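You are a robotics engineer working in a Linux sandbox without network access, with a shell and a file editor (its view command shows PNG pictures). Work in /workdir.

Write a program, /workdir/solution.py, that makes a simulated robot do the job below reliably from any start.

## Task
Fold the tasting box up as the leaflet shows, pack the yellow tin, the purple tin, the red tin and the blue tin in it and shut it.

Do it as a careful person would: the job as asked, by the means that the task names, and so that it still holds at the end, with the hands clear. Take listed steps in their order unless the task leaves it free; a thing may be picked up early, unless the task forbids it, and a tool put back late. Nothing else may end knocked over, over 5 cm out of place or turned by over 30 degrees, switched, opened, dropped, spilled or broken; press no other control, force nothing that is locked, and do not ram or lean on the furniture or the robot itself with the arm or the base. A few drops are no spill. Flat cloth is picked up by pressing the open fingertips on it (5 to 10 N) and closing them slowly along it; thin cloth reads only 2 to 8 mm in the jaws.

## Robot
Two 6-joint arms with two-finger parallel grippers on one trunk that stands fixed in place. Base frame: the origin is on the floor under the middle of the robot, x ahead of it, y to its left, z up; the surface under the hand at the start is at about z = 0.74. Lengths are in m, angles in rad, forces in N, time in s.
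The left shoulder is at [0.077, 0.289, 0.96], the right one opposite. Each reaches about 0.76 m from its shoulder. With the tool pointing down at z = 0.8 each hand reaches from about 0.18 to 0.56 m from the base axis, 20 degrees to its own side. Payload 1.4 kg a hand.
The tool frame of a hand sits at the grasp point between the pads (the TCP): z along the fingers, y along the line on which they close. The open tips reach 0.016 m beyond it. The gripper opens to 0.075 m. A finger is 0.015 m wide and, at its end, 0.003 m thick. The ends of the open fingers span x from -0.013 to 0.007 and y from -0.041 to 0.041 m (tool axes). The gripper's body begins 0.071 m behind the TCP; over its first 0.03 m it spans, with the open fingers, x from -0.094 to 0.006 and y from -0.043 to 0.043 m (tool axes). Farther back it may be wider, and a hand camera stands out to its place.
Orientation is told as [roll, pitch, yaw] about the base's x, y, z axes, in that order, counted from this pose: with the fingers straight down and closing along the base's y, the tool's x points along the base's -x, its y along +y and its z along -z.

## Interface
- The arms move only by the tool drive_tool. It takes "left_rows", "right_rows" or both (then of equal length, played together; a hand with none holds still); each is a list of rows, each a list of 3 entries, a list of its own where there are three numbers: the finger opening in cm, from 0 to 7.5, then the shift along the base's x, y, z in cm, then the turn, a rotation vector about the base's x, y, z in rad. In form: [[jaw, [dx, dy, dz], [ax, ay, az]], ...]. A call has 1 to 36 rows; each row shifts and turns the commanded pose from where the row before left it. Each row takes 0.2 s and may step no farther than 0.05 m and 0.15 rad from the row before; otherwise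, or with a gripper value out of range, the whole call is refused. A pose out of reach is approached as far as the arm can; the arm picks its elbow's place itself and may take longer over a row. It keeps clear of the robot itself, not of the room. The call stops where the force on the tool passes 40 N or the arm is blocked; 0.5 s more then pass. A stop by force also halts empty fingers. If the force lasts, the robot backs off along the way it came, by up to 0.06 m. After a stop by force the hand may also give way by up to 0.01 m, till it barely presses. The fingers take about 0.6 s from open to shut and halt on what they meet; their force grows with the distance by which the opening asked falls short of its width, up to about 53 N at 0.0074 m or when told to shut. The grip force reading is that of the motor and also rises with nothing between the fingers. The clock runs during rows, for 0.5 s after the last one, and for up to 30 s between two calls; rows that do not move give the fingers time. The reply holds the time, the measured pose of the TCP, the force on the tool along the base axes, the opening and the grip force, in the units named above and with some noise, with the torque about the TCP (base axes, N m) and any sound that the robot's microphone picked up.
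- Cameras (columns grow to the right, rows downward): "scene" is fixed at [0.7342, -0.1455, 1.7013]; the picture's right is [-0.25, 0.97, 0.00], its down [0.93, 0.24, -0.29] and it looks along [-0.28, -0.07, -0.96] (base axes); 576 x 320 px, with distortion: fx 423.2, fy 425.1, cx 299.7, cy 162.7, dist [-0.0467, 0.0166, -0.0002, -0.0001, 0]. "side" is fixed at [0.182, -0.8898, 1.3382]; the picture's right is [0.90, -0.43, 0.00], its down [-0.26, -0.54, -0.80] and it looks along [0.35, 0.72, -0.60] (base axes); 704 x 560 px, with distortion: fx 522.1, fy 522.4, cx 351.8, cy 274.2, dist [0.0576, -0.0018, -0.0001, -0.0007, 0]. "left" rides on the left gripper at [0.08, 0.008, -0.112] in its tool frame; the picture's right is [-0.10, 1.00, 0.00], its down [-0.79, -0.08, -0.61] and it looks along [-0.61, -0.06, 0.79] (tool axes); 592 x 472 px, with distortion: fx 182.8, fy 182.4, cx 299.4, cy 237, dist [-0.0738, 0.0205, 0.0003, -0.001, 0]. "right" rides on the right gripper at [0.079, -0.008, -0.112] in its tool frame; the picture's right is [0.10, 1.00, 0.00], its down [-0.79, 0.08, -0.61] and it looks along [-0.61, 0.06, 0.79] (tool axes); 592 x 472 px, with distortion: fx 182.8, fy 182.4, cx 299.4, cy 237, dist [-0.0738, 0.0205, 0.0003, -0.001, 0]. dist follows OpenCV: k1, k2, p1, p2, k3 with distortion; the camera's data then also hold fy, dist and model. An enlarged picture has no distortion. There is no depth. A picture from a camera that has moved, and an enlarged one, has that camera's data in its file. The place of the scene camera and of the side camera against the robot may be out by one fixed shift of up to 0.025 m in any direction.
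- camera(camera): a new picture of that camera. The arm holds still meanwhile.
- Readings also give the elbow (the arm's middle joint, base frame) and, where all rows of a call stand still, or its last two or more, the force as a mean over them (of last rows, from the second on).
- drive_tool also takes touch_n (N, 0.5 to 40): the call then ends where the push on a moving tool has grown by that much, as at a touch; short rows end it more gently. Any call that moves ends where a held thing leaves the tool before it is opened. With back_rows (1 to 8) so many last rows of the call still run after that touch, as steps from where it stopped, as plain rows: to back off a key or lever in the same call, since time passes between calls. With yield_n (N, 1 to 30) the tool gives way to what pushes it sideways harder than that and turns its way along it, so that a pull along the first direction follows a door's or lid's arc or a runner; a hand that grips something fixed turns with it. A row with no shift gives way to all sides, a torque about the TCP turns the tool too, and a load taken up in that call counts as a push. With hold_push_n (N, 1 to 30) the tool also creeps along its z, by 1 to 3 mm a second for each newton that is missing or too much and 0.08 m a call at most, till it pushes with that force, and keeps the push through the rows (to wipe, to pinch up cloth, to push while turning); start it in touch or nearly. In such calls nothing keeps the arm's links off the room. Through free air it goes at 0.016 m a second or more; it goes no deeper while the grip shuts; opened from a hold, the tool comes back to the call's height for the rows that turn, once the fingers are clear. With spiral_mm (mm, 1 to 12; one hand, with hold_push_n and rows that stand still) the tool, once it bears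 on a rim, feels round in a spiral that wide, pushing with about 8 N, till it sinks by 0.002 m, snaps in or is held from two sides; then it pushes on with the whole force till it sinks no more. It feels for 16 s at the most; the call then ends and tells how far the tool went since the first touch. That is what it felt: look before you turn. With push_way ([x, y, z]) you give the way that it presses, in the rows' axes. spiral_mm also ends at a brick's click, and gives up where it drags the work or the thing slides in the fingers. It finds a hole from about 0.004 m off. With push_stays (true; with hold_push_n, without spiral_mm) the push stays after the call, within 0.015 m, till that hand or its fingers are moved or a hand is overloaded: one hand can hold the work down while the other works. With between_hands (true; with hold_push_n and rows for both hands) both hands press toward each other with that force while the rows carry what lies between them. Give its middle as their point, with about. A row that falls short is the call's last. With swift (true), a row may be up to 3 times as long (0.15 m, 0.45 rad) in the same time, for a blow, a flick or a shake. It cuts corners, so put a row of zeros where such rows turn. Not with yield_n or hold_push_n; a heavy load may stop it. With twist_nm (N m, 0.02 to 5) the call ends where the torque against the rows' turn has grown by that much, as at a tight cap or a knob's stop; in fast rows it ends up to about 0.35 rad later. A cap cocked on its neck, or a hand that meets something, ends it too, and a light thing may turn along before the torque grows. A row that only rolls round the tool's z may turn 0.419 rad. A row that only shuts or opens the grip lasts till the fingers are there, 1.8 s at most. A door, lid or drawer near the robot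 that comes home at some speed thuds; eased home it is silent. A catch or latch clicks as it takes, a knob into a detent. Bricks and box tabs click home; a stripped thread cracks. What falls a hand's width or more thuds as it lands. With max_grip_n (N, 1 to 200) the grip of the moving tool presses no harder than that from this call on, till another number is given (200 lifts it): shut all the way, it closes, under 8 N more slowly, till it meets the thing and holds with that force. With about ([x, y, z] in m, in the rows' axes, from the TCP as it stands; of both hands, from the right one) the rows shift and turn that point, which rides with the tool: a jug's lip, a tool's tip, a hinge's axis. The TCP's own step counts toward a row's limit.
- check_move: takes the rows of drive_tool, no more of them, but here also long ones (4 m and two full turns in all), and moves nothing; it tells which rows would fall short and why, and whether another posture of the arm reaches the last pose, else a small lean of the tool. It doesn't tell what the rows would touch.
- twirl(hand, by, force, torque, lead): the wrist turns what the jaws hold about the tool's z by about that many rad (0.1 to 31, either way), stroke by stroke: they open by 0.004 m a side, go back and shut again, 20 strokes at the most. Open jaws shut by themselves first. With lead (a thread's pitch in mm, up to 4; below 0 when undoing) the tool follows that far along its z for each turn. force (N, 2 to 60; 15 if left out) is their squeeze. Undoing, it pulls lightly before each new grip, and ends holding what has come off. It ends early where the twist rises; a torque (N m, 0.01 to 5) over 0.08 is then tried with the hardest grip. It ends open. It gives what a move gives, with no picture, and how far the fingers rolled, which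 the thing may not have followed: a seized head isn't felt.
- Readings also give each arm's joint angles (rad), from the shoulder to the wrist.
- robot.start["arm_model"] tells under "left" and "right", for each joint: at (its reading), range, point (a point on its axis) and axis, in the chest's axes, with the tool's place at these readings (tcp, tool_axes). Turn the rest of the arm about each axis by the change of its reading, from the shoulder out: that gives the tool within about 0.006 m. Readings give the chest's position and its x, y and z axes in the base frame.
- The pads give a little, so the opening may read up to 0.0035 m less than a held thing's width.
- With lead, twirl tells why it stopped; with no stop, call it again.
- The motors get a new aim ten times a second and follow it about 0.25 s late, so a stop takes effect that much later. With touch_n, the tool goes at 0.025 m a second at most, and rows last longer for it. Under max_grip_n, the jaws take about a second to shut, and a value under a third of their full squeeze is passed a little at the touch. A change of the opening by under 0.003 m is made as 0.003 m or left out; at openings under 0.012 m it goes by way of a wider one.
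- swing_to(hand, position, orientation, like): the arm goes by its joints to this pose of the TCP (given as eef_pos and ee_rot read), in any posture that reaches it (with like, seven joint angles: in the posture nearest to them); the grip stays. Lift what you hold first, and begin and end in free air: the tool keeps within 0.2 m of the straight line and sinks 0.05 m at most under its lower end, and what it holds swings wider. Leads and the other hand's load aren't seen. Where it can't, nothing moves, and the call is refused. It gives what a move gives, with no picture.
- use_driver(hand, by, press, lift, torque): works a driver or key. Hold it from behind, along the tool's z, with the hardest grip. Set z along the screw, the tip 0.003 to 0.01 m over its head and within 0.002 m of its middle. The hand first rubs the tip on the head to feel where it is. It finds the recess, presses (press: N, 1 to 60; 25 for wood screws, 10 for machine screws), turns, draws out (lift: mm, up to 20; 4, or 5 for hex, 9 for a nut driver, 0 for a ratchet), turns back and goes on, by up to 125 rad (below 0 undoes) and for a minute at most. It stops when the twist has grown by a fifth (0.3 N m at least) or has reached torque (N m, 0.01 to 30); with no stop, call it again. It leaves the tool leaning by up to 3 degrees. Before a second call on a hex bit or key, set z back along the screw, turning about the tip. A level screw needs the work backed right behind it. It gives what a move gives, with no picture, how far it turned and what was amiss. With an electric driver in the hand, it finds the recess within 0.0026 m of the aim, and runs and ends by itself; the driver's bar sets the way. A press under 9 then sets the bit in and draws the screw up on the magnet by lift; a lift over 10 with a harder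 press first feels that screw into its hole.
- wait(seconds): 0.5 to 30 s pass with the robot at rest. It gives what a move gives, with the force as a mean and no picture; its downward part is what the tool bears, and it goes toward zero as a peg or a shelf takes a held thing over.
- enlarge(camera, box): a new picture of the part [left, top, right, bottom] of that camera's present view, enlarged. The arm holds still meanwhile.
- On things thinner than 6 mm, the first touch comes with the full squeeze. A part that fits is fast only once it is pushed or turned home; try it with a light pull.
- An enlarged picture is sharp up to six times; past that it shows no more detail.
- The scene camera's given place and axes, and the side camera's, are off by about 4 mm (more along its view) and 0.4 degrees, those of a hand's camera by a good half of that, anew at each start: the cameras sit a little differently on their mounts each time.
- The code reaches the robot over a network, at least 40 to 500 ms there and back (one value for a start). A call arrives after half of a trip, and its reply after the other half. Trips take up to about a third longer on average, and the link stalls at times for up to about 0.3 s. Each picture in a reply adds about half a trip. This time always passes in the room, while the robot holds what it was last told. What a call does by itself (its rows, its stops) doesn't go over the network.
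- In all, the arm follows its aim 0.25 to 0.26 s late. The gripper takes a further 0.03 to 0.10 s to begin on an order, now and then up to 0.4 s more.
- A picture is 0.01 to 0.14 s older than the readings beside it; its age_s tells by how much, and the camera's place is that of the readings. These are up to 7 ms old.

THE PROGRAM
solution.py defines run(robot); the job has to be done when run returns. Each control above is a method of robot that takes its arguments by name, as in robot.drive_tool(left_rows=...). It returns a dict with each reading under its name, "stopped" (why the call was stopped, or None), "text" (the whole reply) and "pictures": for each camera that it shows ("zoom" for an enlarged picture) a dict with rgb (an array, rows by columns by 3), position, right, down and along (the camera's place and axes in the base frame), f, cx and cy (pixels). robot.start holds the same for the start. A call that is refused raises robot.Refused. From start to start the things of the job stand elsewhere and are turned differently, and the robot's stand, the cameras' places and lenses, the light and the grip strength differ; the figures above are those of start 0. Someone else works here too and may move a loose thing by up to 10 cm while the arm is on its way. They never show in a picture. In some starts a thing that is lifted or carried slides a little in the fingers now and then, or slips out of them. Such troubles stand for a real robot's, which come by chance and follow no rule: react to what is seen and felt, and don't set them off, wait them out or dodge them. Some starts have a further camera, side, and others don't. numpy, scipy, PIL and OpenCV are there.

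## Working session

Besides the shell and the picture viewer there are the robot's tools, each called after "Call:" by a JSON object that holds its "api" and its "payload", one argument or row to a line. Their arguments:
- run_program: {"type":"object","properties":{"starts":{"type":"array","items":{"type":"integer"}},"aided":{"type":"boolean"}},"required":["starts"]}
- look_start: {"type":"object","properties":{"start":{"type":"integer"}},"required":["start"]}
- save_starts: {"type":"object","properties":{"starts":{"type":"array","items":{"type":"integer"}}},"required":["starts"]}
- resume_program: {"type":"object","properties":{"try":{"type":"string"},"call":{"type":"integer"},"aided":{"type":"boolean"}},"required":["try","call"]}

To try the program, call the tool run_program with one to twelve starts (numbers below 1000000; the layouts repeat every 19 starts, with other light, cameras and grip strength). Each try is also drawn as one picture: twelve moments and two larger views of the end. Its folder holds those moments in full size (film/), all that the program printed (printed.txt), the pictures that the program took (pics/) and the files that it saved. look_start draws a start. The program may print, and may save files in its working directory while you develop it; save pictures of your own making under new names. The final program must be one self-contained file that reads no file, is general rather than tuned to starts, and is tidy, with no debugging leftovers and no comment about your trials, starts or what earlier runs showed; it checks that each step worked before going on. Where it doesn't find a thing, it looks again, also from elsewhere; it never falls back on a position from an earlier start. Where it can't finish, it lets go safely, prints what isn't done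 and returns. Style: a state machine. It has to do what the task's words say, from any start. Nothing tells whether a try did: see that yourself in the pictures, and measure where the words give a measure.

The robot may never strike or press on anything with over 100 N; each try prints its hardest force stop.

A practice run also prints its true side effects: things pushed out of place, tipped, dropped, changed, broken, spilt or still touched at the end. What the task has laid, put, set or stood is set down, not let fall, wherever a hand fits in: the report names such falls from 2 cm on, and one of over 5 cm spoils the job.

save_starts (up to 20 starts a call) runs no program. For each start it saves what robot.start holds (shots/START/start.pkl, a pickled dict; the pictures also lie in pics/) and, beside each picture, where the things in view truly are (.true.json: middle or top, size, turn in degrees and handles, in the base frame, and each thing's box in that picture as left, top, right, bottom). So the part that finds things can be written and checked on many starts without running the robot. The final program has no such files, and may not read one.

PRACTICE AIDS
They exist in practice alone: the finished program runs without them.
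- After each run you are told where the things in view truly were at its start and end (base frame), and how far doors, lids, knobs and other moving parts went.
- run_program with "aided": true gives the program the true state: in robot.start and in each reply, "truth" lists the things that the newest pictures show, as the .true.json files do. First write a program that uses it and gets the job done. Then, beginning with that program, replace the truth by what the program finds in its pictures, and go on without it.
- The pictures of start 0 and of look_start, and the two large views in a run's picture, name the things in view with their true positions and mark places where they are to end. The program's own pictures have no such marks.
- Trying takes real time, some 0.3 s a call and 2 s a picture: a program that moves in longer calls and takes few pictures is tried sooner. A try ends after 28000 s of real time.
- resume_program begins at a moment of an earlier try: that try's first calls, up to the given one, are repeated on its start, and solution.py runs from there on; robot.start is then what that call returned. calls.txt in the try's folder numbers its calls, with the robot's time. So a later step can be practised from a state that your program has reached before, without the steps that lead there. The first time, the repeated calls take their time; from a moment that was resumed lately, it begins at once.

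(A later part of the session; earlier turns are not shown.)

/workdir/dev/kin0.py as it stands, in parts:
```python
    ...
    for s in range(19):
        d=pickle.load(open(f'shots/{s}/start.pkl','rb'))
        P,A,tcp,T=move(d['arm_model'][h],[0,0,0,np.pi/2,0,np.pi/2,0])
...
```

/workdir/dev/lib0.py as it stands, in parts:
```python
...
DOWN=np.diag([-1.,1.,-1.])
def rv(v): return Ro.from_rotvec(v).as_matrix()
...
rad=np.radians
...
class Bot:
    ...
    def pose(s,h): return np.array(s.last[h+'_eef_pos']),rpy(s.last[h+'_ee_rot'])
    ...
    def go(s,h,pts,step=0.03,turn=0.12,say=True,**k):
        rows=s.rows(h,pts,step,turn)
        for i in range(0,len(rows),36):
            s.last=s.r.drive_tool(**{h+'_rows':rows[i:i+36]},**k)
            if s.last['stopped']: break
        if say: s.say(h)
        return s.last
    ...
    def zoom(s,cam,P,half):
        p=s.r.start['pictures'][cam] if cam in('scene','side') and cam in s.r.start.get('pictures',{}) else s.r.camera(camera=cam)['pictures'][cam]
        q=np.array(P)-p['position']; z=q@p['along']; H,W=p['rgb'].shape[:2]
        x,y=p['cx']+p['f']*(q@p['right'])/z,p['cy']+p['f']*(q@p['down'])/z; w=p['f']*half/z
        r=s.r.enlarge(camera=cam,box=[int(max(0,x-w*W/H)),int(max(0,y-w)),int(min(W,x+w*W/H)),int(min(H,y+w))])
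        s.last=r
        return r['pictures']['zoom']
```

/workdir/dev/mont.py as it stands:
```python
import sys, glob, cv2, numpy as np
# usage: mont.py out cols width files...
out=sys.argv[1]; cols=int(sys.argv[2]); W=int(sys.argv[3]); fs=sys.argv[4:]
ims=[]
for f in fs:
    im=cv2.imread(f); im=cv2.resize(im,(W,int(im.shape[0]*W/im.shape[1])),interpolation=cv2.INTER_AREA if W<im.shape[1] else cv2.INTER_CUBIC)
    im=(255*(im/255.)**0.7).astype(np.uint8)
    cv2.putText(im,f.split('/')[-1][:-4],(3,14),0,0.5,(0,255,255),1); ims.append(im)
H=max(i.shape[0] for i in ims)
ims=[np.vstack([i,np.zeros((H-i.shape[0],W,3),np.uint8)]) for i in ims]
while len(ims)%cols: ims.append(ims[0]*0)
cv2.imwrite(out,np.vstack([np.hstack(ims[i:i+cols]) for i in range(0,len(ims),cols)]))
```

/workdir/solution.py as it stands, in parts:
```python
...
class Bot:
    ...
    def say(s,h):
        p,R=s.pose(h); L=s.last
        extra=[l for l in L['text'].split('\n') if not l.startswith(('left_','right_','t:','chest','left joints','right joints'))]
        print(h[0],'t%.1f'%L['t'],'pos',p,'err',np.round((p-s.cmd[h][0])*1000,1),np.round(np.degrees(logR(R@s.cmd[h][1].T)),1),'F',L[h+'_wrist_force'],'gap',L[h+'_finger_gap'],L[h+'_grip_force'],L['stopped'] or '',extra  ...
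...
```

View /workdir/dev/m.png

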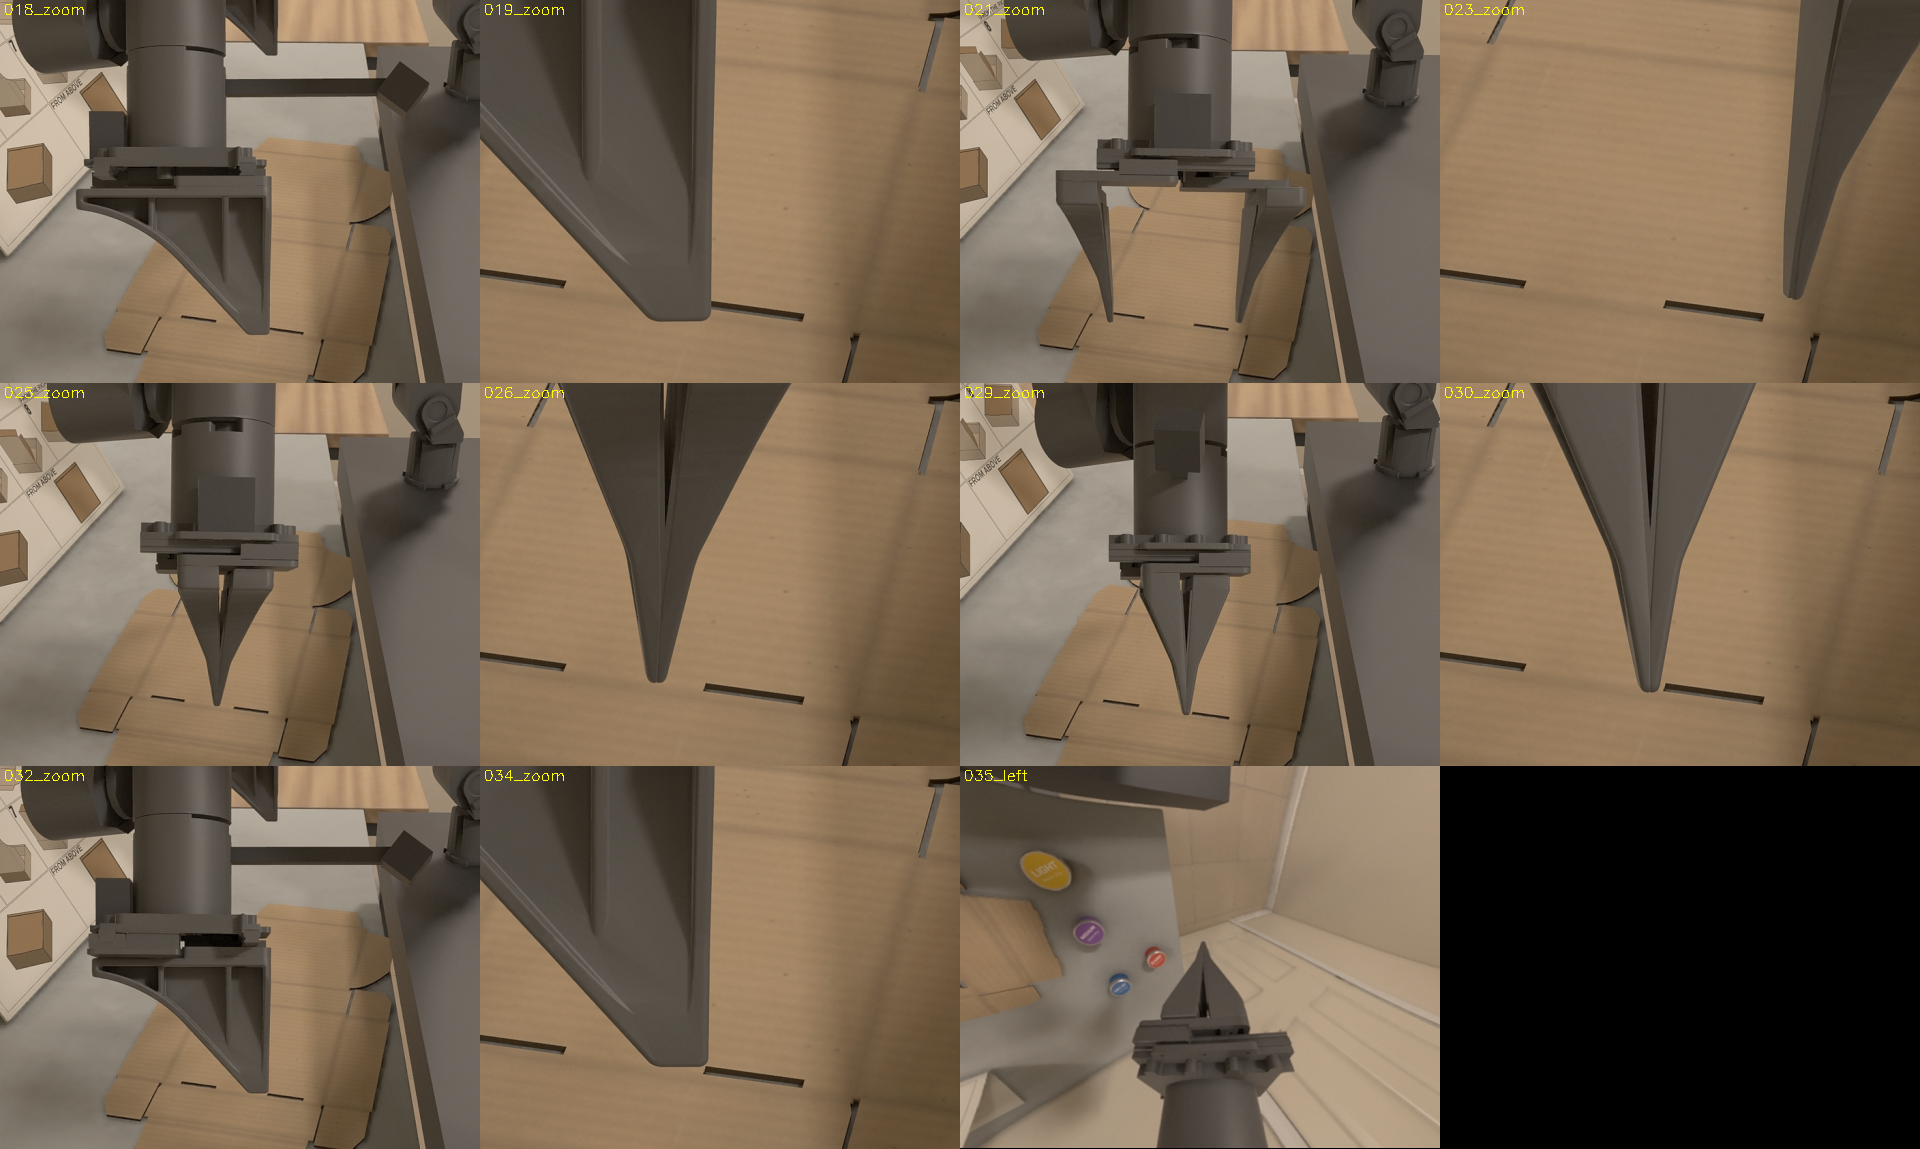

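```bash
cd /workdir; cat >> dev/lib0.py <<'EOF'
    def truth(s,cam='scene',say=True):
        r=s.r.camera(camera=cam); th={t['name'].replace('tasting box ',''):t for t in r['truth']}
        if say: print('   TRUE',th['tasting box']['centre'] if 'tasting box' in th else None,th['tasting box']['yaw'] if 'tasting box' in th else None,th['tasting box']['tilt'] if 'tasting box' in th else None,{''.join(w[0] for w in k.split()):t['now'] for k,t in th.items() if 'now' in t and abs(t['now'])>0.5})
        return th
    def sync(s,h): s.cmd[h]=s.pose(h)
def boxframe(truth):
    th={t['name']:t for t in truth}
    c=np.array(th['tasting box']['centre']); c[2]=0.74
    a=rad(th['tasting box']['yaw']-90); u=np.array([np.cos(a),np.sin(a),0]); v=np.cross(Z,u)
    return c,u,v
def tcp(tip,R): return np.array(tip)-0.016*R[:,2]
EOF
cat > dev/e2.py <<'EOF'
def run(robot):
    b=Bot(robot)
    c,u,v=boxframe(robot.start['truth'])
    B=lambda a,b_,w: c+(a*u+b_*v+w*Z)/1000
    yaw=np.arctan2(u[1],u[0])
    Rr=rv(rad(25)*-v)@rv(yaw*Z)@DOWN
    print(Rr[:,2])
    b.go('right',[(tcp(B(-55,0,80),Rr),Rr,0),(tcp(B(-55,0,20),Rr),Rr,0)])
    b.go('right',[(tcp(B(-55,0,-20),Rr),Rr,0)],step=0.002,touch_n=3)
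    print(b.last['text'])
    b.sync('right'); p=b.cmd['right'][0]
    b.go('right',[(p,Rr,0)]*3)
    for i in range(1,5): b.go('right',[(p-[0,0,0.002*i],Rr,0)]*3)
    Rl=rv(rad(15)*u)@rv(rad(21)*v)@rv((yaw+np.pi)*Z)@DOWN
    print(Rl[:,2])
    b.go('left',[(tcp(B(30,-150,100),Rl),Rl,0),(tcp(B(30,-150,20),Rl),Rl,0)])
    b.go('left',[(tcp(B(30,-150,-20),Rl),Rl,0)],step=0.002,touch_n=2)
    b.sync('left'); p=b.cmd['left'][0]
    b.go('left',[(p,Rl,0)]*3)
    b.zoom('side',B(30,-131,10),0.06)
    robot.camera(camera='left')
    for i in range(1,9):
        b.go('left',[(p+v*0.003*i,Rl,0)]*3)
    b.zoom('side',B(30,-131,10),0.06)
    b.truth()
EOF
cat dev/lib0.py dev/e2.py > solution.py
```

```text
(no output)
```

Call:
{"api": "run_program", "payload": {
  "starts": [14],
  "aided": true
}}

```text
start 14: the program ran to its end; ended at 30 s after 22 calls; force stops 0; side effects: tasting box is still touched; picture: runs/005_start14/film.png
truly, at the start (base frame, m): tasting box middle [0.311, -0.061, 0.741], turned 169.0 degrees; tin middle [0.237, 0.182, 0.756], turned 109.0 degrees; tasting box inside top [0.311, -0.063, 0.743], turned 169.0 degrees; tin middle [0.337, 0.193, 0.756], turned 121.0 degrees; tin middle [0.447, 0.299, 0.756], turned 118.0 degrees; tin middle [0.488, 0.197, 0.756], turned 111.0 degrees; tasting box right side middle [0.207, -0.04, 0.741], turned to -0.0 degrees (shut 90.0, open 0.0); tasting box back wall middle [0.29, -0.166, 0.741], turned to -0.0 degrees (shut 90.0, open 0.0); tasting box right back ear middle [0.186, -0.144, 0.741], turned to 0.0 degrees (shut 90.0, open 0.0); tasting box front wall middle [0.332, 0.044, 0.741], turned to -0.0 degrees (shut 90.0, open 0.0); tasting box right front ear middle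 [0.228, 0.065, 0.741], turned to -0.0 degrees (shut 90.0, open 0.0); tasting box wall top middle [0.338, 0.071, 0.741], turned to -0.0 degrees (shut 90.0, open 0.0); tasting box left side middle [0.416, -0.082, 0.741], turned to -0.0 degrees (shut 90.0, open 0.0); tasting box inner wall middle [0.343, 0.099, 0.741], turned to 0.0 degrees (shut 90.0, open 0.0); tasting box left back ear middle [0.395, -0.186, 0.741], turned to 0.0 degrees (shut 90.0, open 0.0); tasting box left front ear middle [0.437, 0.023, 0.741], turned to -0.0 degrees (shut 90.0, open 0.0)
truly, at the end (base frame, m): tasting box middle [0.311, -0.061, 0.741], turned 169.0 degrees; tin middle [0.237, 0.182, 0.756], turned 109.0 degrees; tasting box inside top [0.311, -0.063, 0.743], turned 169.0 degrees; tin middle [0.337, 0.193, 0.756], turned 121.0 degrees; tin middle [0.447, 0.299, 0.756], turned 118.0 degrees; tin middle [0.488, 0.197, 0.756], turned 111.0 degrees; tasting box back wall middle [0.29, -0.166, 0.741], turned to 0.0 degrees (shut 90.0, open 0.0); tasting box left back ear middle [0.395, -0.186, 0.742], turned to 0.0 degrees (shut 90.0, open 0.0); tasting box right back ear middle [0.186, -0.144, 0.742], turned to 0.0 degrees (shut 90.0, open 0.0); tasting box left side middle [0.416, -0.082, 0.742], turned to 0.0 degrees (shut 90.0, open 0.0); tasting box right side middle [0.207, -0.04, 0.742], turned to 0.0 degrees (shut 90.0, open 0.0); tasting box lid middle [0.27, -0.265, 0.741], turned to -0.0 degrees (shut 90.0, open 0.0); tasting box left front ear middle [0.437, 0.023, 0.742], turned to 0.0 degrees (shut 90.0, open 0.0); tasting box front wall middle [0.332, 0.044, 0.741], turned to -0.0 degrees (shut 90.0, open 0.0); tasting box wall top middle [0.338, 0.071, 0.741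], turned to 0.0 degrees (shut 90.0, open 0.0); tasting box left lid wing middle [0.364, -0.287, 0.741], turned to 0.0 degrees (shut 90.0, open 0.0)
truly, parts that move: tasting box right side turns from 90 (shut) to 0 (open) degrees: -0 at the start, -0 to -0 on the way, 0 at the end; tasting box back wall turns from 90 (shut) to 0 (open) degrees: -0 at the start, -0 to -0 on the way, 0 at the end; tasting box right back ear turns from 90 (shut) to 0 (open) degrees: 0 at the start, 0 to 0 on the way, 0 at the end; tasting box front wall turns from 90 (shut) to 0 (open) degrees: -0 at the start, -0 to -0 on the way, -0 at the end; tasting box right front ear turns from 90 (shut) to 0 (open) degrees: -0 at the start, -0 to -0 on the way, -0 at the end; tasting box wall top turns from 90 (shut) to 0 (open) degrees: -0 at the start, -0 to -0 on the way, 0 at the end; tasting box left side turns from 90 (shut) to 0 (open) degrees: -0 at the start, -0 to -0 on the way, 0 at the end; tasting box inner wall turns from 90 (shut) to 0 (open) degrees: 0 at the start, 0 to 0 on the way, 0 at the end
 pose now lies on the row's line, as far along as the tool got
r t7.6 pos [ 0.3009 -0.12    0.7605] err [ 0.1 -0.3 -0.1] [ 0.4  0.1 -0.2] F [0.8, 1.0, -0.7] gap 0.0 43.2  
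r t9.0 pos [ 0.3009 -0.1201  0.7604] err [ 0.1 -0.4  1.8] [ 0.4  0.1 -0.2] F [0.6, 0.8, 1.4] gap 0.0 42.7  
r t10.3 pos [ 0.3008 -0.1199  0.7602] err [ 0.  -0.2  3.6] [ 0.4  0.1 -0.2] F [-0.7, 0.5, 4.2] gap 0.0 43.1  
r t11.7 pos [ 0.3008 -0.1201  0.7599] err [ 0.  -0.4  5.3] [ 0.5  0.2 -0.3] F [-1.2, -1.7, 6.3] gap 0.0 43.0  
r t13.0 pos [ 0.3007 -0.1199  0.7597] err [-0.1 -0.2  7.1] [ 0.5  0.2 -0.2] F [-1.4, -1.7, 9.4] gap 0.0 42.8  
[-0.3056 -0.3057 -0.9018]
l t16.2 pos [ 0.4272 -0.0015  0.8934] err [-41.7  53.8 119. ] [ 5.8 -0.4 20.9] F [0.8, 0.8, 0.4] gap 0.0 44.1  ['left hand out of reach, approached as far as the arm can: row 12 (row 12: joint 4 at its end (1 is at the shoulder); short by 0.005 m and 0.017 rad)']
l t17.2 pos [ 0.4264 -0.0006  0.8912] err [-42.5  54.7 156.8] [ 6.1 -0.  21. ] F [3.2, -2.9, 1.3] gap 0.0 43.7 stopped in row 2 (left hand): the force on the tool changed by as much as was asked; the commanded pose now lies on the row's line, as far along as the tool got ["stopped in row 2 (left hand): the force on the tool changed by as much as was asked; the commanded pose now lies on the row's line, as far along as the tool got"]
l t18.4 pos [ 0.4255 -0.0008  0.8907] err [-0.9 -0.2 -0.5] [ 4.5 -0.4 15.6] F [-0.1, -0.2, -0.5] gap 0.0 44.2  ['left hand out of reach, approached as far as the arm can: row 2 (row 2: joint 4 at its end (1 is at the shoulder); short by 0.002 m and 0.105 rad)']
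l t20.4 pos [0.4225 0.0004 0.8866] err [-1.   0.4 -4.6] [ 4.9  0.1 15.5] F [1.9, -1.1, 0.5] gap 0.0 43.2  
l t21.7 pos [0.4184 0.0024 0.8869] err [-2.1  1.9 -4.3] [ 4.9  0.  15.5] F [1.6, -0.8, 1.0] gap 0.0 43.6  
l t23.1 pos [0.4165 0.0031 0.8876] err [-1.1  2.  -3.6] [ 4.9  0.  15.5] F [1.8, -0.5, -0.9] gap 0.0 43.8  
l t24.4 pos [0.4137 0.0029 0.8873] err [-0.9  1.2 -3.9] [ 4.7  0.  15.5] F [3.3, -2.8, 0.5] gap 0.0 42.9  
l t25.8 pos [0.4107 0.0043 0.8866] err [-1.   2.  -4.6] [ 4.9  0.  15.5] F [1.7, -1.0, 0.1] gap 0.0 43.9  
l t27.1 pos [0.4083 0.0045 0.8874] err [-0.4  1.7 -3.8] [ 4.9  0.  15.5] F [0.7, -1.1, 0.2] gap 0.0 44.0  
l t28.4 pos [0.4043 0.0047 0.888 ] err [-1.5  1.3 -3.2] [ 4.9  0.  15.5] F [1.7, -1.3, 0.3] gap 0.0 43.8  
l t29.7 pos [0.4015 0.0059 0.8891] err [-1.3  1.9 -2.1] [ 4.9  0.  15.5] F [1.4, -0.2, 0.6] gap 0.0 44.0  
   TRUE [0.311, -0.061, 0.741] 169.0 0 {}
```

```bash
cd /workdir; cat > dev/last.sh <<'EOF'
#!/bin/bash
ls -d runs/* | sort | tail -${1:-1} | head -1
EOF
chmod +x dev/last.sh; R=$(dev/last.sh); cut -c1-220 $R/printed.txt | head -30;  python3 dev/mont.py dev/m.png 2 700 $(ls $R/pics/*.png | grep -v 000_)
```

```text
[ 0.0806  0.4149 -0.9063]
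r t3.5 pos [ 0.299  -0.119   0.7783] err [-0.2  2.6  3.8] [-0.2 -0.2  0. ] F [-0.4, 0.1, 1.5] gap 0.0 42.8  
r t6.3 pos [ 0.3008 -0.1197  0.7606] err [ 1.6  1.9 26.1] [-0.2 -0.2 -0.1] F [-0.2, 0.7, 0.1] gap 0.0 43.0 stopped in row 11 (right hand): the force on the tool changed by as much as was asked; the commanded pose now lie
t: 6.3
left_eef_pos: [0.2733, 0.1939, 1.0263]
left_ee_rot: [0.0, -0.002, 0.002]
left_wrist_force: [0.0, -1.2, -0.3]
left_ft_torque: [-0.02, 0.01, 0.02]
left_finger_gap: 0.0751
left_grip_force: 0.1
left_joint angles: [0.393, 0.035, 0.0, 1.604, 1.499, 1.573, 0.394]
left_elbow: [0.0871, 0.2891, 1.2241]
right_eef_pos: [0.3008, -0.1197, 0.7606]
right_ee_rot: [-0.004, -0.433, 1.379]
right_wrist_force: [-0.2, 0.7, 0.1]
right_ft_torque: [-0.03, 0.01, -0.01]
right_finger_gap: 0.0
right_grip_force: 43.0
right_joint angles: [0.572, 0.356, 0.0, 2.417, 0.056, 1.265, -0.756]
right_elbow: [0.1543, -0.2391, 1.2069]
right joints allow a turn about the tool's z of: [2.967, -1.222]
chest position: [0.0, 0.0001, 0.9601]
chest axes: [[1.0, 0.0, 0.0], [0.0, 1.0, 0.0], [0.0, 0.0, 1.0]]
stopped in row 11 (right hand): the force on the tool changed by as much as was asked; the commanded pose now lies on the row's line, as far along as the tool got
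r t7.6 pos [ 0.3009 -0.12    0.7605] err [ 0.1 -0.3 -0.1] [ 0.4  0.1 -0.2] F [0.8, 1.0, -0.7] gap 0.0 43.2  
r t9.0 pos [ 0.3009 -0.1201  0.7604] err [ 0.1 -0.4  1.8] [ 0.4  0.1 -0.2] F [0.6, 0.8, 1.4] gap 0.0 42.7  
r t10.3 pos [ 0.3008 -0.1199  0.7602] err [ 0.  -0.2  3.6] [ 0.4  0.1 -0.2] F [-0.7, 0.5, 4.2] gap 0.0 43.1  
r t11.7 pos [ 0.3008 -0.1201  0.7599] err [ 0.  -0.4  5.3] [ 0.5  0.2 -0.3] F [-1.2, -1.7, 6.3] gap 0.0 43.0  
r t13.0 pos [ 0.3007 -0.1199  0.7597] err [-0.1 -0.2  7.1] [ 0.5  0.2 -0.2] F [-1.4, -1.7, 9.4] gap 0.0 42.8  
[-0.3056 -0.3057 -0.9018]
```

View /workdir/dev/m.png

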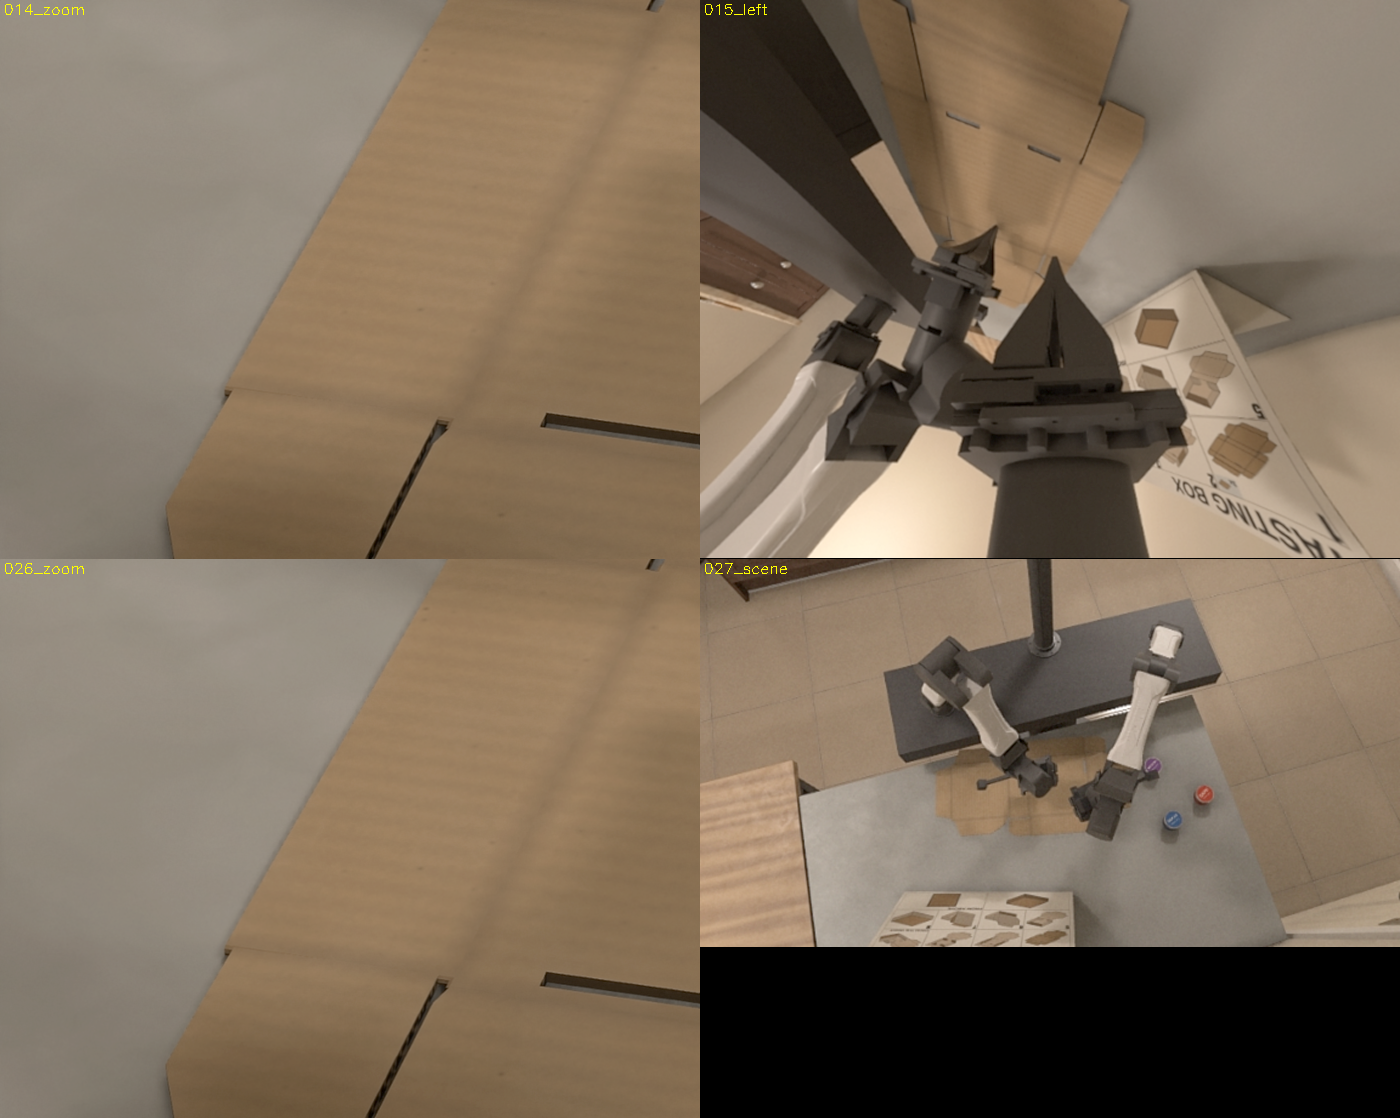

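```bash
cd /workdir; cat > dev/top.py <<'EOF'
import pickle, json, numpy as np, cv2, glob
def proj(p,P):
    q=P-np.array(p['position']); z=q@np.array(p['along']); x=(q@np.array(p['right']))/z; y=(q@np.array(p['down']))/z
    k=p.get('dist',[0]*5); r2=x*x+y*y; g=1+k[0]*r2+k[1]*r2*r2
    return (p['cx']+p['f']*x*g).astype(np.float32),(p['cy']+p.get('fy',p['f'])*y*g).astype(np.float32)
ims=[]
S=380
for s in range(19):
    d=pickle.load(open(f'shots/{s}/start.pkl','rb'))
    Yg,Xg=np.meshgrid(np.arange(0.55,-0.65,-1/S),np.arange(0.9,0.0,-1/S))
    P=np.stack([Xg,Yg,Xg*0+0.74],-1)
    a=cv2.remap(d['pictures']['scene']['rgb'][:,:,::-1].copy(),*proj(d['pictures']['scene'],P),cv2.INTER_LINEAR)
    b=cv2.remap(d['pictures']['side']['rgb'][:,:,::-1].copy(),*proj(d['pictures']['side'],P),cv2.INTER_LINEAR)
    im=np.where((a.max(2)<55)[...,None]&(b.max(2)>a.max(2))[...,None],b,a)
    im=(255*(im/255.)**0.7).astype(np.uint8)
    for x in(0.2,0.4,0.6): cv2.line(im,(0,int((0.9-x)*S)),(im.shape[1],int((0.9-x)*S)),(0,200,0),1)
    for y in(-0.3,0,0.3): cv2.line(im,(int((0.55-y)*S),0),(int((0.55-y)*S),im.shape[0]),(0,200,0),1)
    cv2.putText(im,str(s),(5,25),0,0.9,(0,255,255),2); ims.append(im)
ims.append(ims[0]*0)
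cv2.imwrite('dev/m.png',np.vstack([np.hstack(ims[i*4:i*4+4]) for i in range(5)]))
EOF
python3 dev/top.py
```

```text
(no output)
```

View /workdir/dev/m.png

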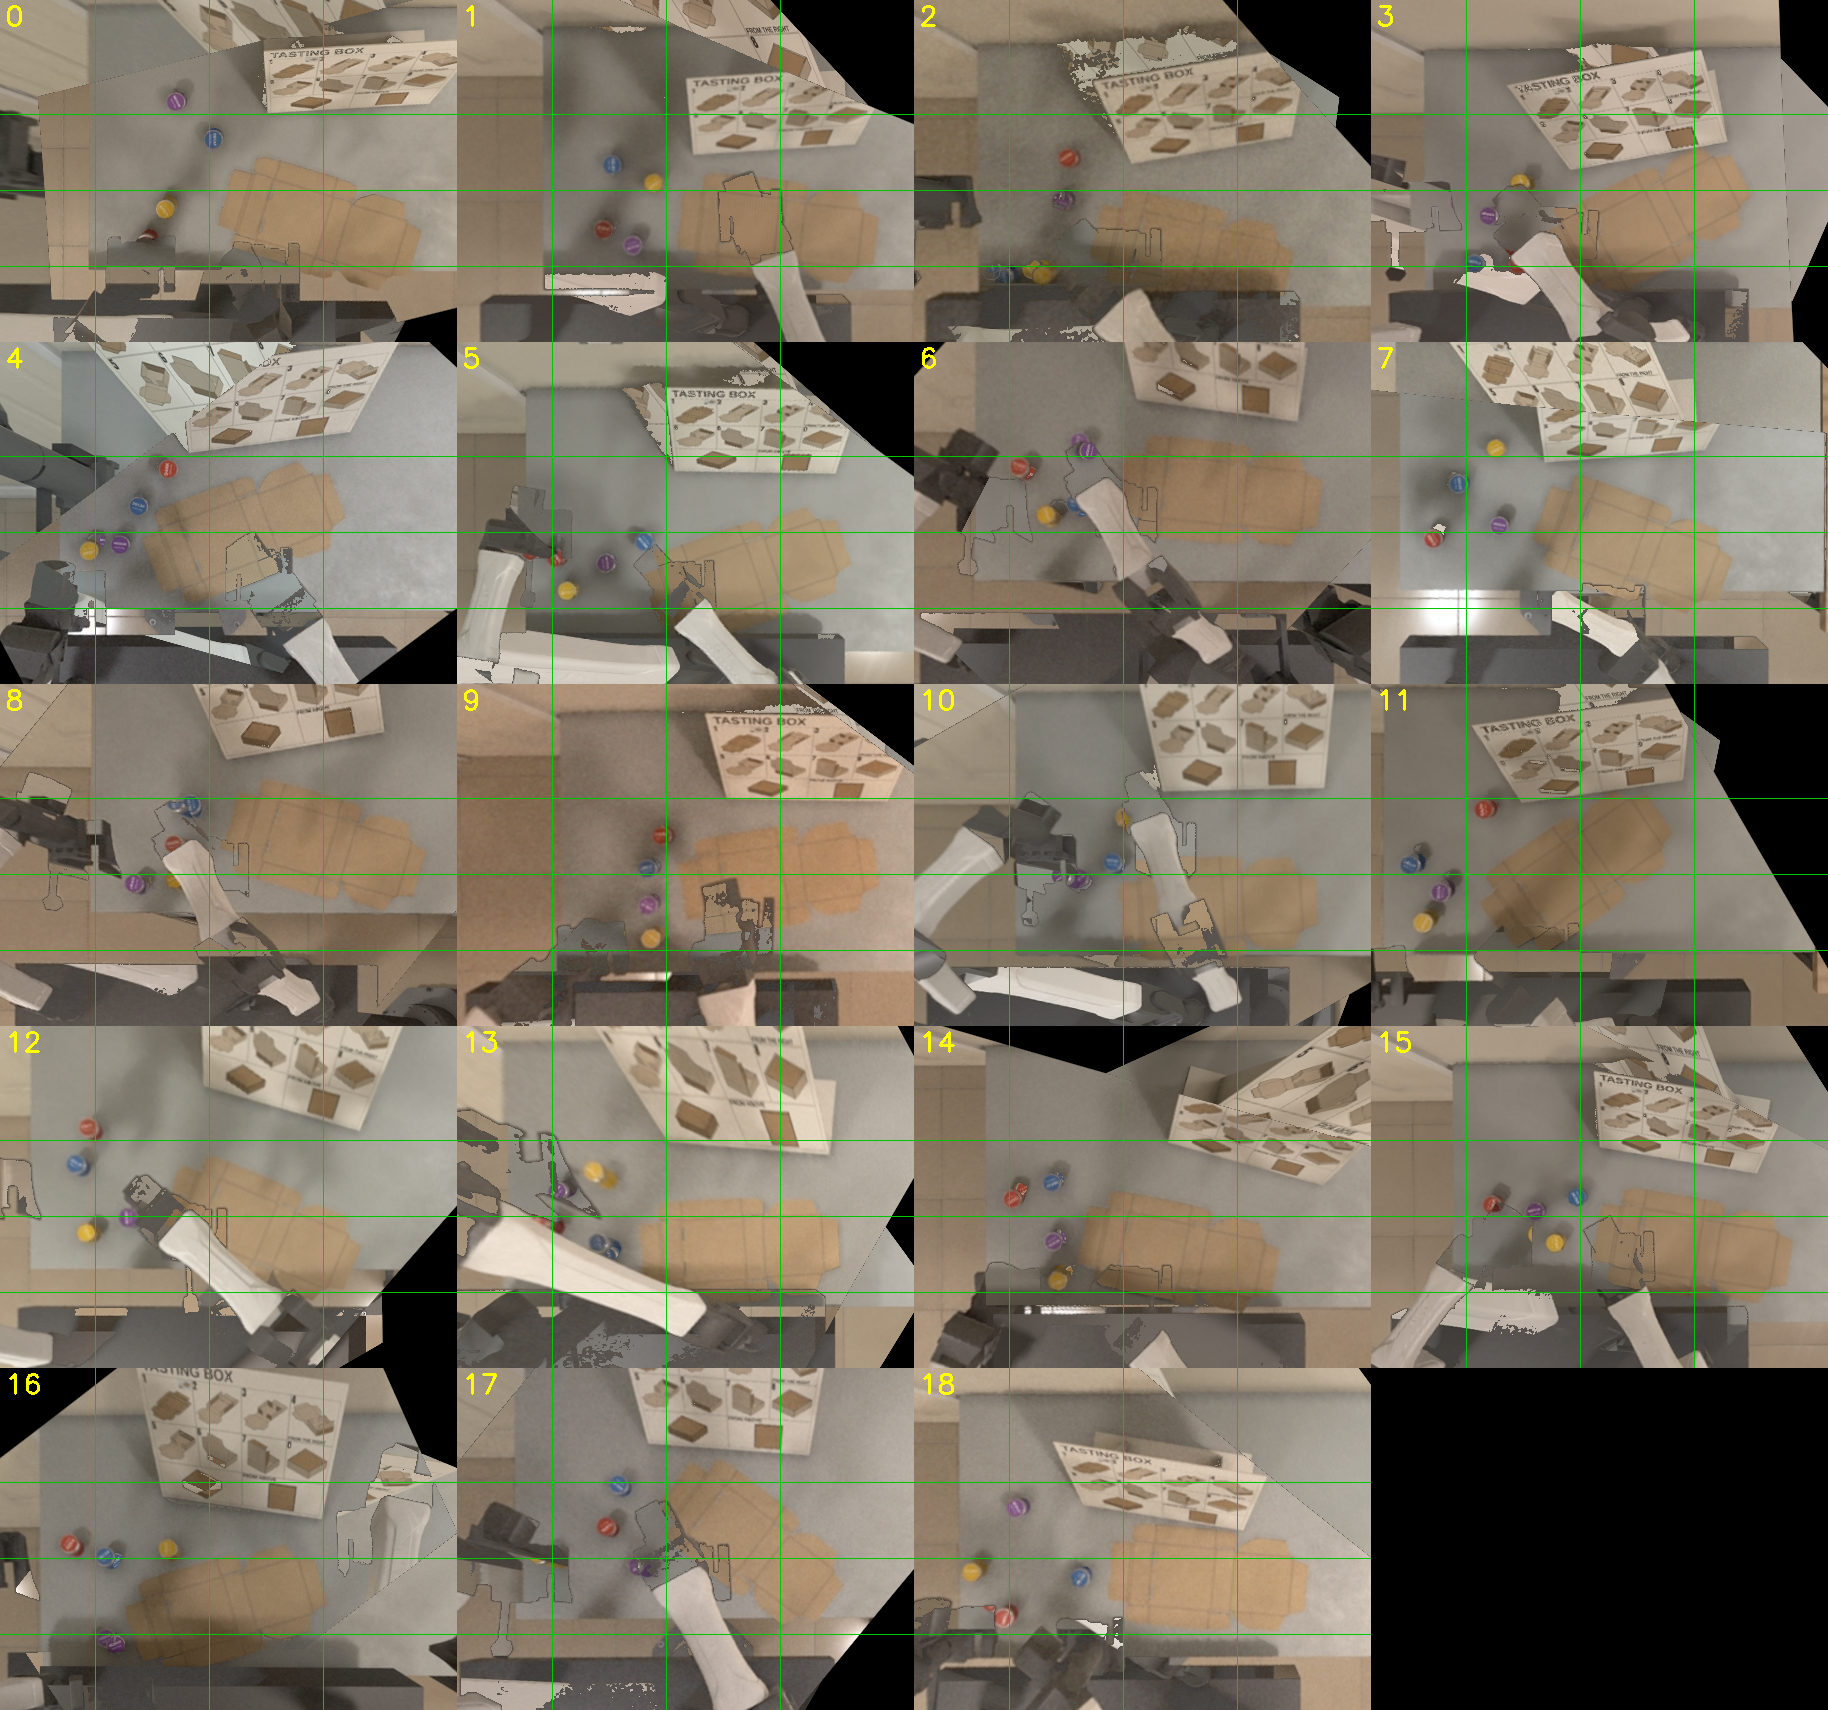

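```bash
cd /workdir; cat > dev/lib0.py <<'EOF'
import numpy as np, cv2, pickle
from scipy.spatial.transform import Rotation as Ro
np.set_printoptions(precision=4,suppress=True,linewidth=170)
DOWN=np.diag([-1.,1.,-1.])
def rv(v): return Ro.from_rotvec(v).as_matrix()
def rpy(e): return Ro.from_euler('xyz',e).as_matrix()@DOWN
def logR(R): return Ro.from_matrix(R).as_rotvec()
X,Y,Z=np.eye(3)
rad=np.radians
QLO=np.array([-2.58,-1.53,0.035,-1.535,-1.535,-2.059]);QHI=np.array([2.58,2.05,3.054,1.535,1.535,2.059])
def ik(hand,p,R):
    s=1 if hand=='left' else -1
    W=p-0.1663*R[:,2]-0.044*R[:,0]-np.array([0.06,0.3*s,0.96])
    q1=np.arctan2(W[1],W[0]); Q=rv(-q1*Z)@R; z=Q[:,2]
    a=np.arcsin(np.clip(z[1],-1,1)); pit=np.arctan2(-z[2],z[0])
    if pit<-np.pi/2: pit+=2*np.pi
    x=(rv(pit*Y)@rv(a*Z)).T@Q[:,0]
    q6=np.arctan2(x[1],-x[2])
    r=np.hypot(W[0],W[1])-0.02-0.074*np.cos(pit); h=W[2]+0.074*np.sin(pit)
    L1,L2=0.264,np.hypot(0.245,0.06); d=np.hypot(r,h)
    c=(L1*L1+d*d-L2*L2)/(2*L1*d); e=(L1*L1+L2*L2-d*d)/(2*L1*L2)
    if abs(c)>1 or abs(e)>1: return None
    q2=np.arctan2(r,h)-np.arccos(c); q3=np.arccos(-e)+np.arctan2(0.06,0.245)
    q4=pit-q2-(q3-np.pi/2)
    return np.array([q1,q2,q3,q4,a,q6])
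def fk(hand,q):
    s=1 if hand=='left' else -1
    A=rv(q[0]*Z); p=np.array([0.06,0.3*s,0.96])+A@[0.02,0,0]
    A=A@rv(q[1]*Y); p=p+A@[0,0,0.264]
    A=A@rv((q[2]-np.pi/2)*Y); p=p+A@[0.245,0,0.06]
    A=A@rv(q[3]*Y); p=p+A@[0.074,0,0]
    R=A@rv(q[4]*Z)@rv(q[5]*X)@np.array([[0,0,1],[0,1,0],[-1,0,0.]])
    return p+0.1663*R[:,2]+0.044*R[:,0],R
def margin(hand,p,R):
    q=ik(hand,np.array(p),R)
    return -9 if q is None else min((q-QLO).min(),(QHI-q).min(),q[2]-0.45)
class Bot:
    def __init__(s,robot):
        s.r=robot; s.last=robot.start; s.cmd={}; s.jaw={}; s.cams=dict(robot.start.get('pictures',{}))
        for h in('left','right'):
            s.cmd[h]=s.pose(h); s.jaw[h]=min(7.5,s.last[h+'_finger_gap']*100)
    def pose(s,h): return np.array(s.last[h+'_eef_pos']),rpy(s.last[h+'_ee_rot'])
    def rows(s,h,pts,step=0.03,turn=0.12):
        p,R=s.cmd[h]; out=[]
        for w in pts:
            q,S=w[0],w[1]; j=w[2] if len(w)>2 and w[2] is not None else s.jaw[h]
            if margin(h,q,S)<0: print('!! unreachable',h,np.array(q),ik(h,np.array(q),S))
            d=np.array(q)-p; a=logR(S@R.T); n=max(1,int(np.ceil(max(np.linalg.norm(d)/step,np.linalg.norm(a)/turn))))
            out+=[[float(j),(d*100/n).tolist(),(a/n).tolist()]]*n
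            p,R=np.array(q),S; s.jaw[h]=j
        s.cmd[h]=(p,R); return out
    def go(s,h,pts,step=0.03,turn=0.12,say=True,**k):
        rows=s.rows(h,pts,step,turn)
        for i in range(0,len(rows),36):
            s.last=s.r.drive_tool(**{h+'_rows':rows[i:i+36]},**k)
            if s.last['stopped'] or 'out of reach' in s.last['text']: say=True; break
        if say: s.say(h)
        return s.last
    def jgo(s,h,p,R,j=None,**k):
        a,b=ik(h,*s.cmd[h]),ik(h,np.array(p),R)
        if b is None: raise Exception('no ik')
        n=int(np.abs(a-b).max()/0.08)+1
        return s.go(h,[fk(h,a+(b-a)*t)+(j,) for t in np.arange(1,n+1)/n],step=0.045,turn=0.145,**k)
    def say(s,h):
        p,R=s.pose(h); L=s.last
        extra=[l[:150] for l in L['text'].split('\n') if not l.startswith(('left_','right_','t:','chest','left joints','right joints'))]
        print(h[0],'t%.0f'%L['t'],p,'err',np.round((p-s.cmd[h][0])*1000,1),'F',L[h+'_wrist_force'],'gap',L[h+'_finger_gap'],extra or '')
    def zoom(s,cam,P,half):
        p=s.cams[cam] if cam in('scene','side') and cam in s.cams else s.r.camera(camera=cam)['pictures'][cam]
        s.cams[cam]=p
        q=np.array(P)-p['position']; z=q@p['along']; H,W=p['rgb'].shape[:2]
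        x,y=p['cx']+p['f']*(q@p['right'])/z,p['cy']+p['f']*(q@p['down'])/z; w=p['f']*half/z
        r=s.r.enlarge(camera=cam,box=[int(max(0,x-w*W/H)),int(max(0,y-w)),int(min(W,x+w*W/H)),int(min(H,y+w))])
        s.last=r
        if 'truth' in r: s.tell(r['truth'])
        return r['pictures']['zoom']
    def tell(s,T):
        th={t['name'].replace('tasting box ',''):t for t in T}
        print('   TRUE',[th['tasting box'][k] for k in('centre','yaw','tilt')] if 'tasting box' in th else None,{''.join(w[0] for w in k.split()):t['now'] for k,t in th.items() if 'now' in t and abs(t['now'])>0.5})
        return th
    def truth(s,cam='scene'):
        return s.tell(s.r.camera(camera=cam)['truth'])
    def sync(s,h): s.cmd[h]=s.pose(h)
def boxframe(truth):
    th={t['name']:t for t in truth}
    c=np.array(th['tasting box']['centre']); c[2]=0.74
    a=rad(th['tasting box']['yaw']-90); u=np.array([np.cos(a),np.sin(a),0]); v=np.cross(Z,u)
    return c,u,v
def tcp(tip,R): return np.array(tip)-0.016*R[:,2]
EOF
cat > dev/e2.py <<'EOF'
def run(robot):
    b=Bot(robot)
    c,u,v=boxframe(robot.start['truth'])
    B=lambda a,b_,w: c+(a*u+b_*v+w*Z)/1000
    yaw=np.arctan2(u[1],u[0])
    Rr=rv(rad(25)*-v)@rv(yaw*Z)@DOWN
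    b.jgo('right',tcp(B(-55,0,80),Rr),Rr,0,say=False)
    b.go('right',[(tcp(B(-55,0,20),Rr),Rr,0)],say=False)
    b.go('right',[(tcp(B(-55,0,-5),Rr),Rr,0)],step=0.005)
    Rl=rv(rad(0)*u)@rv(rad(25)*v)@rv((yaw+np.pi)*Z)@DOWN
    b.jgo('left',tcp(B(30,-150,80),Rl),Rl,0,say=False)
    b.go('left',[(tcp(B(30,-150,20),Rl),Rl,0)],say=False)
    b.go('left',[(tcp(B(30,-150,-3),Rl),Rl,0)],step=0.005)
    p=b.pose('left')[0]; p0=b.cmd['left'][0].copy(); p0[2]=p[2]-0.001
    b.go('left',[(p0,Rl,0)]*2)
    b.zoom('side',B(30,-131,10),0.06)
    for i in range(1,9):
        b.go('left',[(p0+v*0.003*i,Rl,0)]*2)
    b.zoom('side',B(30,-131,10),0.06)
    p1=p0+v*0.024
    for a in(10,20,40,60):
        b.go('left',[(p1+v*0.05*(1-np.cos(rad(a)))+Z*0.05*np.sin(rad(a)),Rl,0)],step=0.003)
        b.zoom('side',B(30,-121,20),0.07)
EOF
cat dev/lib0.py dev/e2.py > solution.py; cat > dev/show.sh <<'EOF'
#!/bin/bash
# montage of the last run's pictures: show.sh cols width [pattern]
R=$(dev/last.sh); python3 dev/mont.py dev/m.png $1 $2 $(ls $R/pics/*${3:-}.png | grep -v 000_)
EOF
chmod +x dev/show.sh
```

```text
(no output)
```

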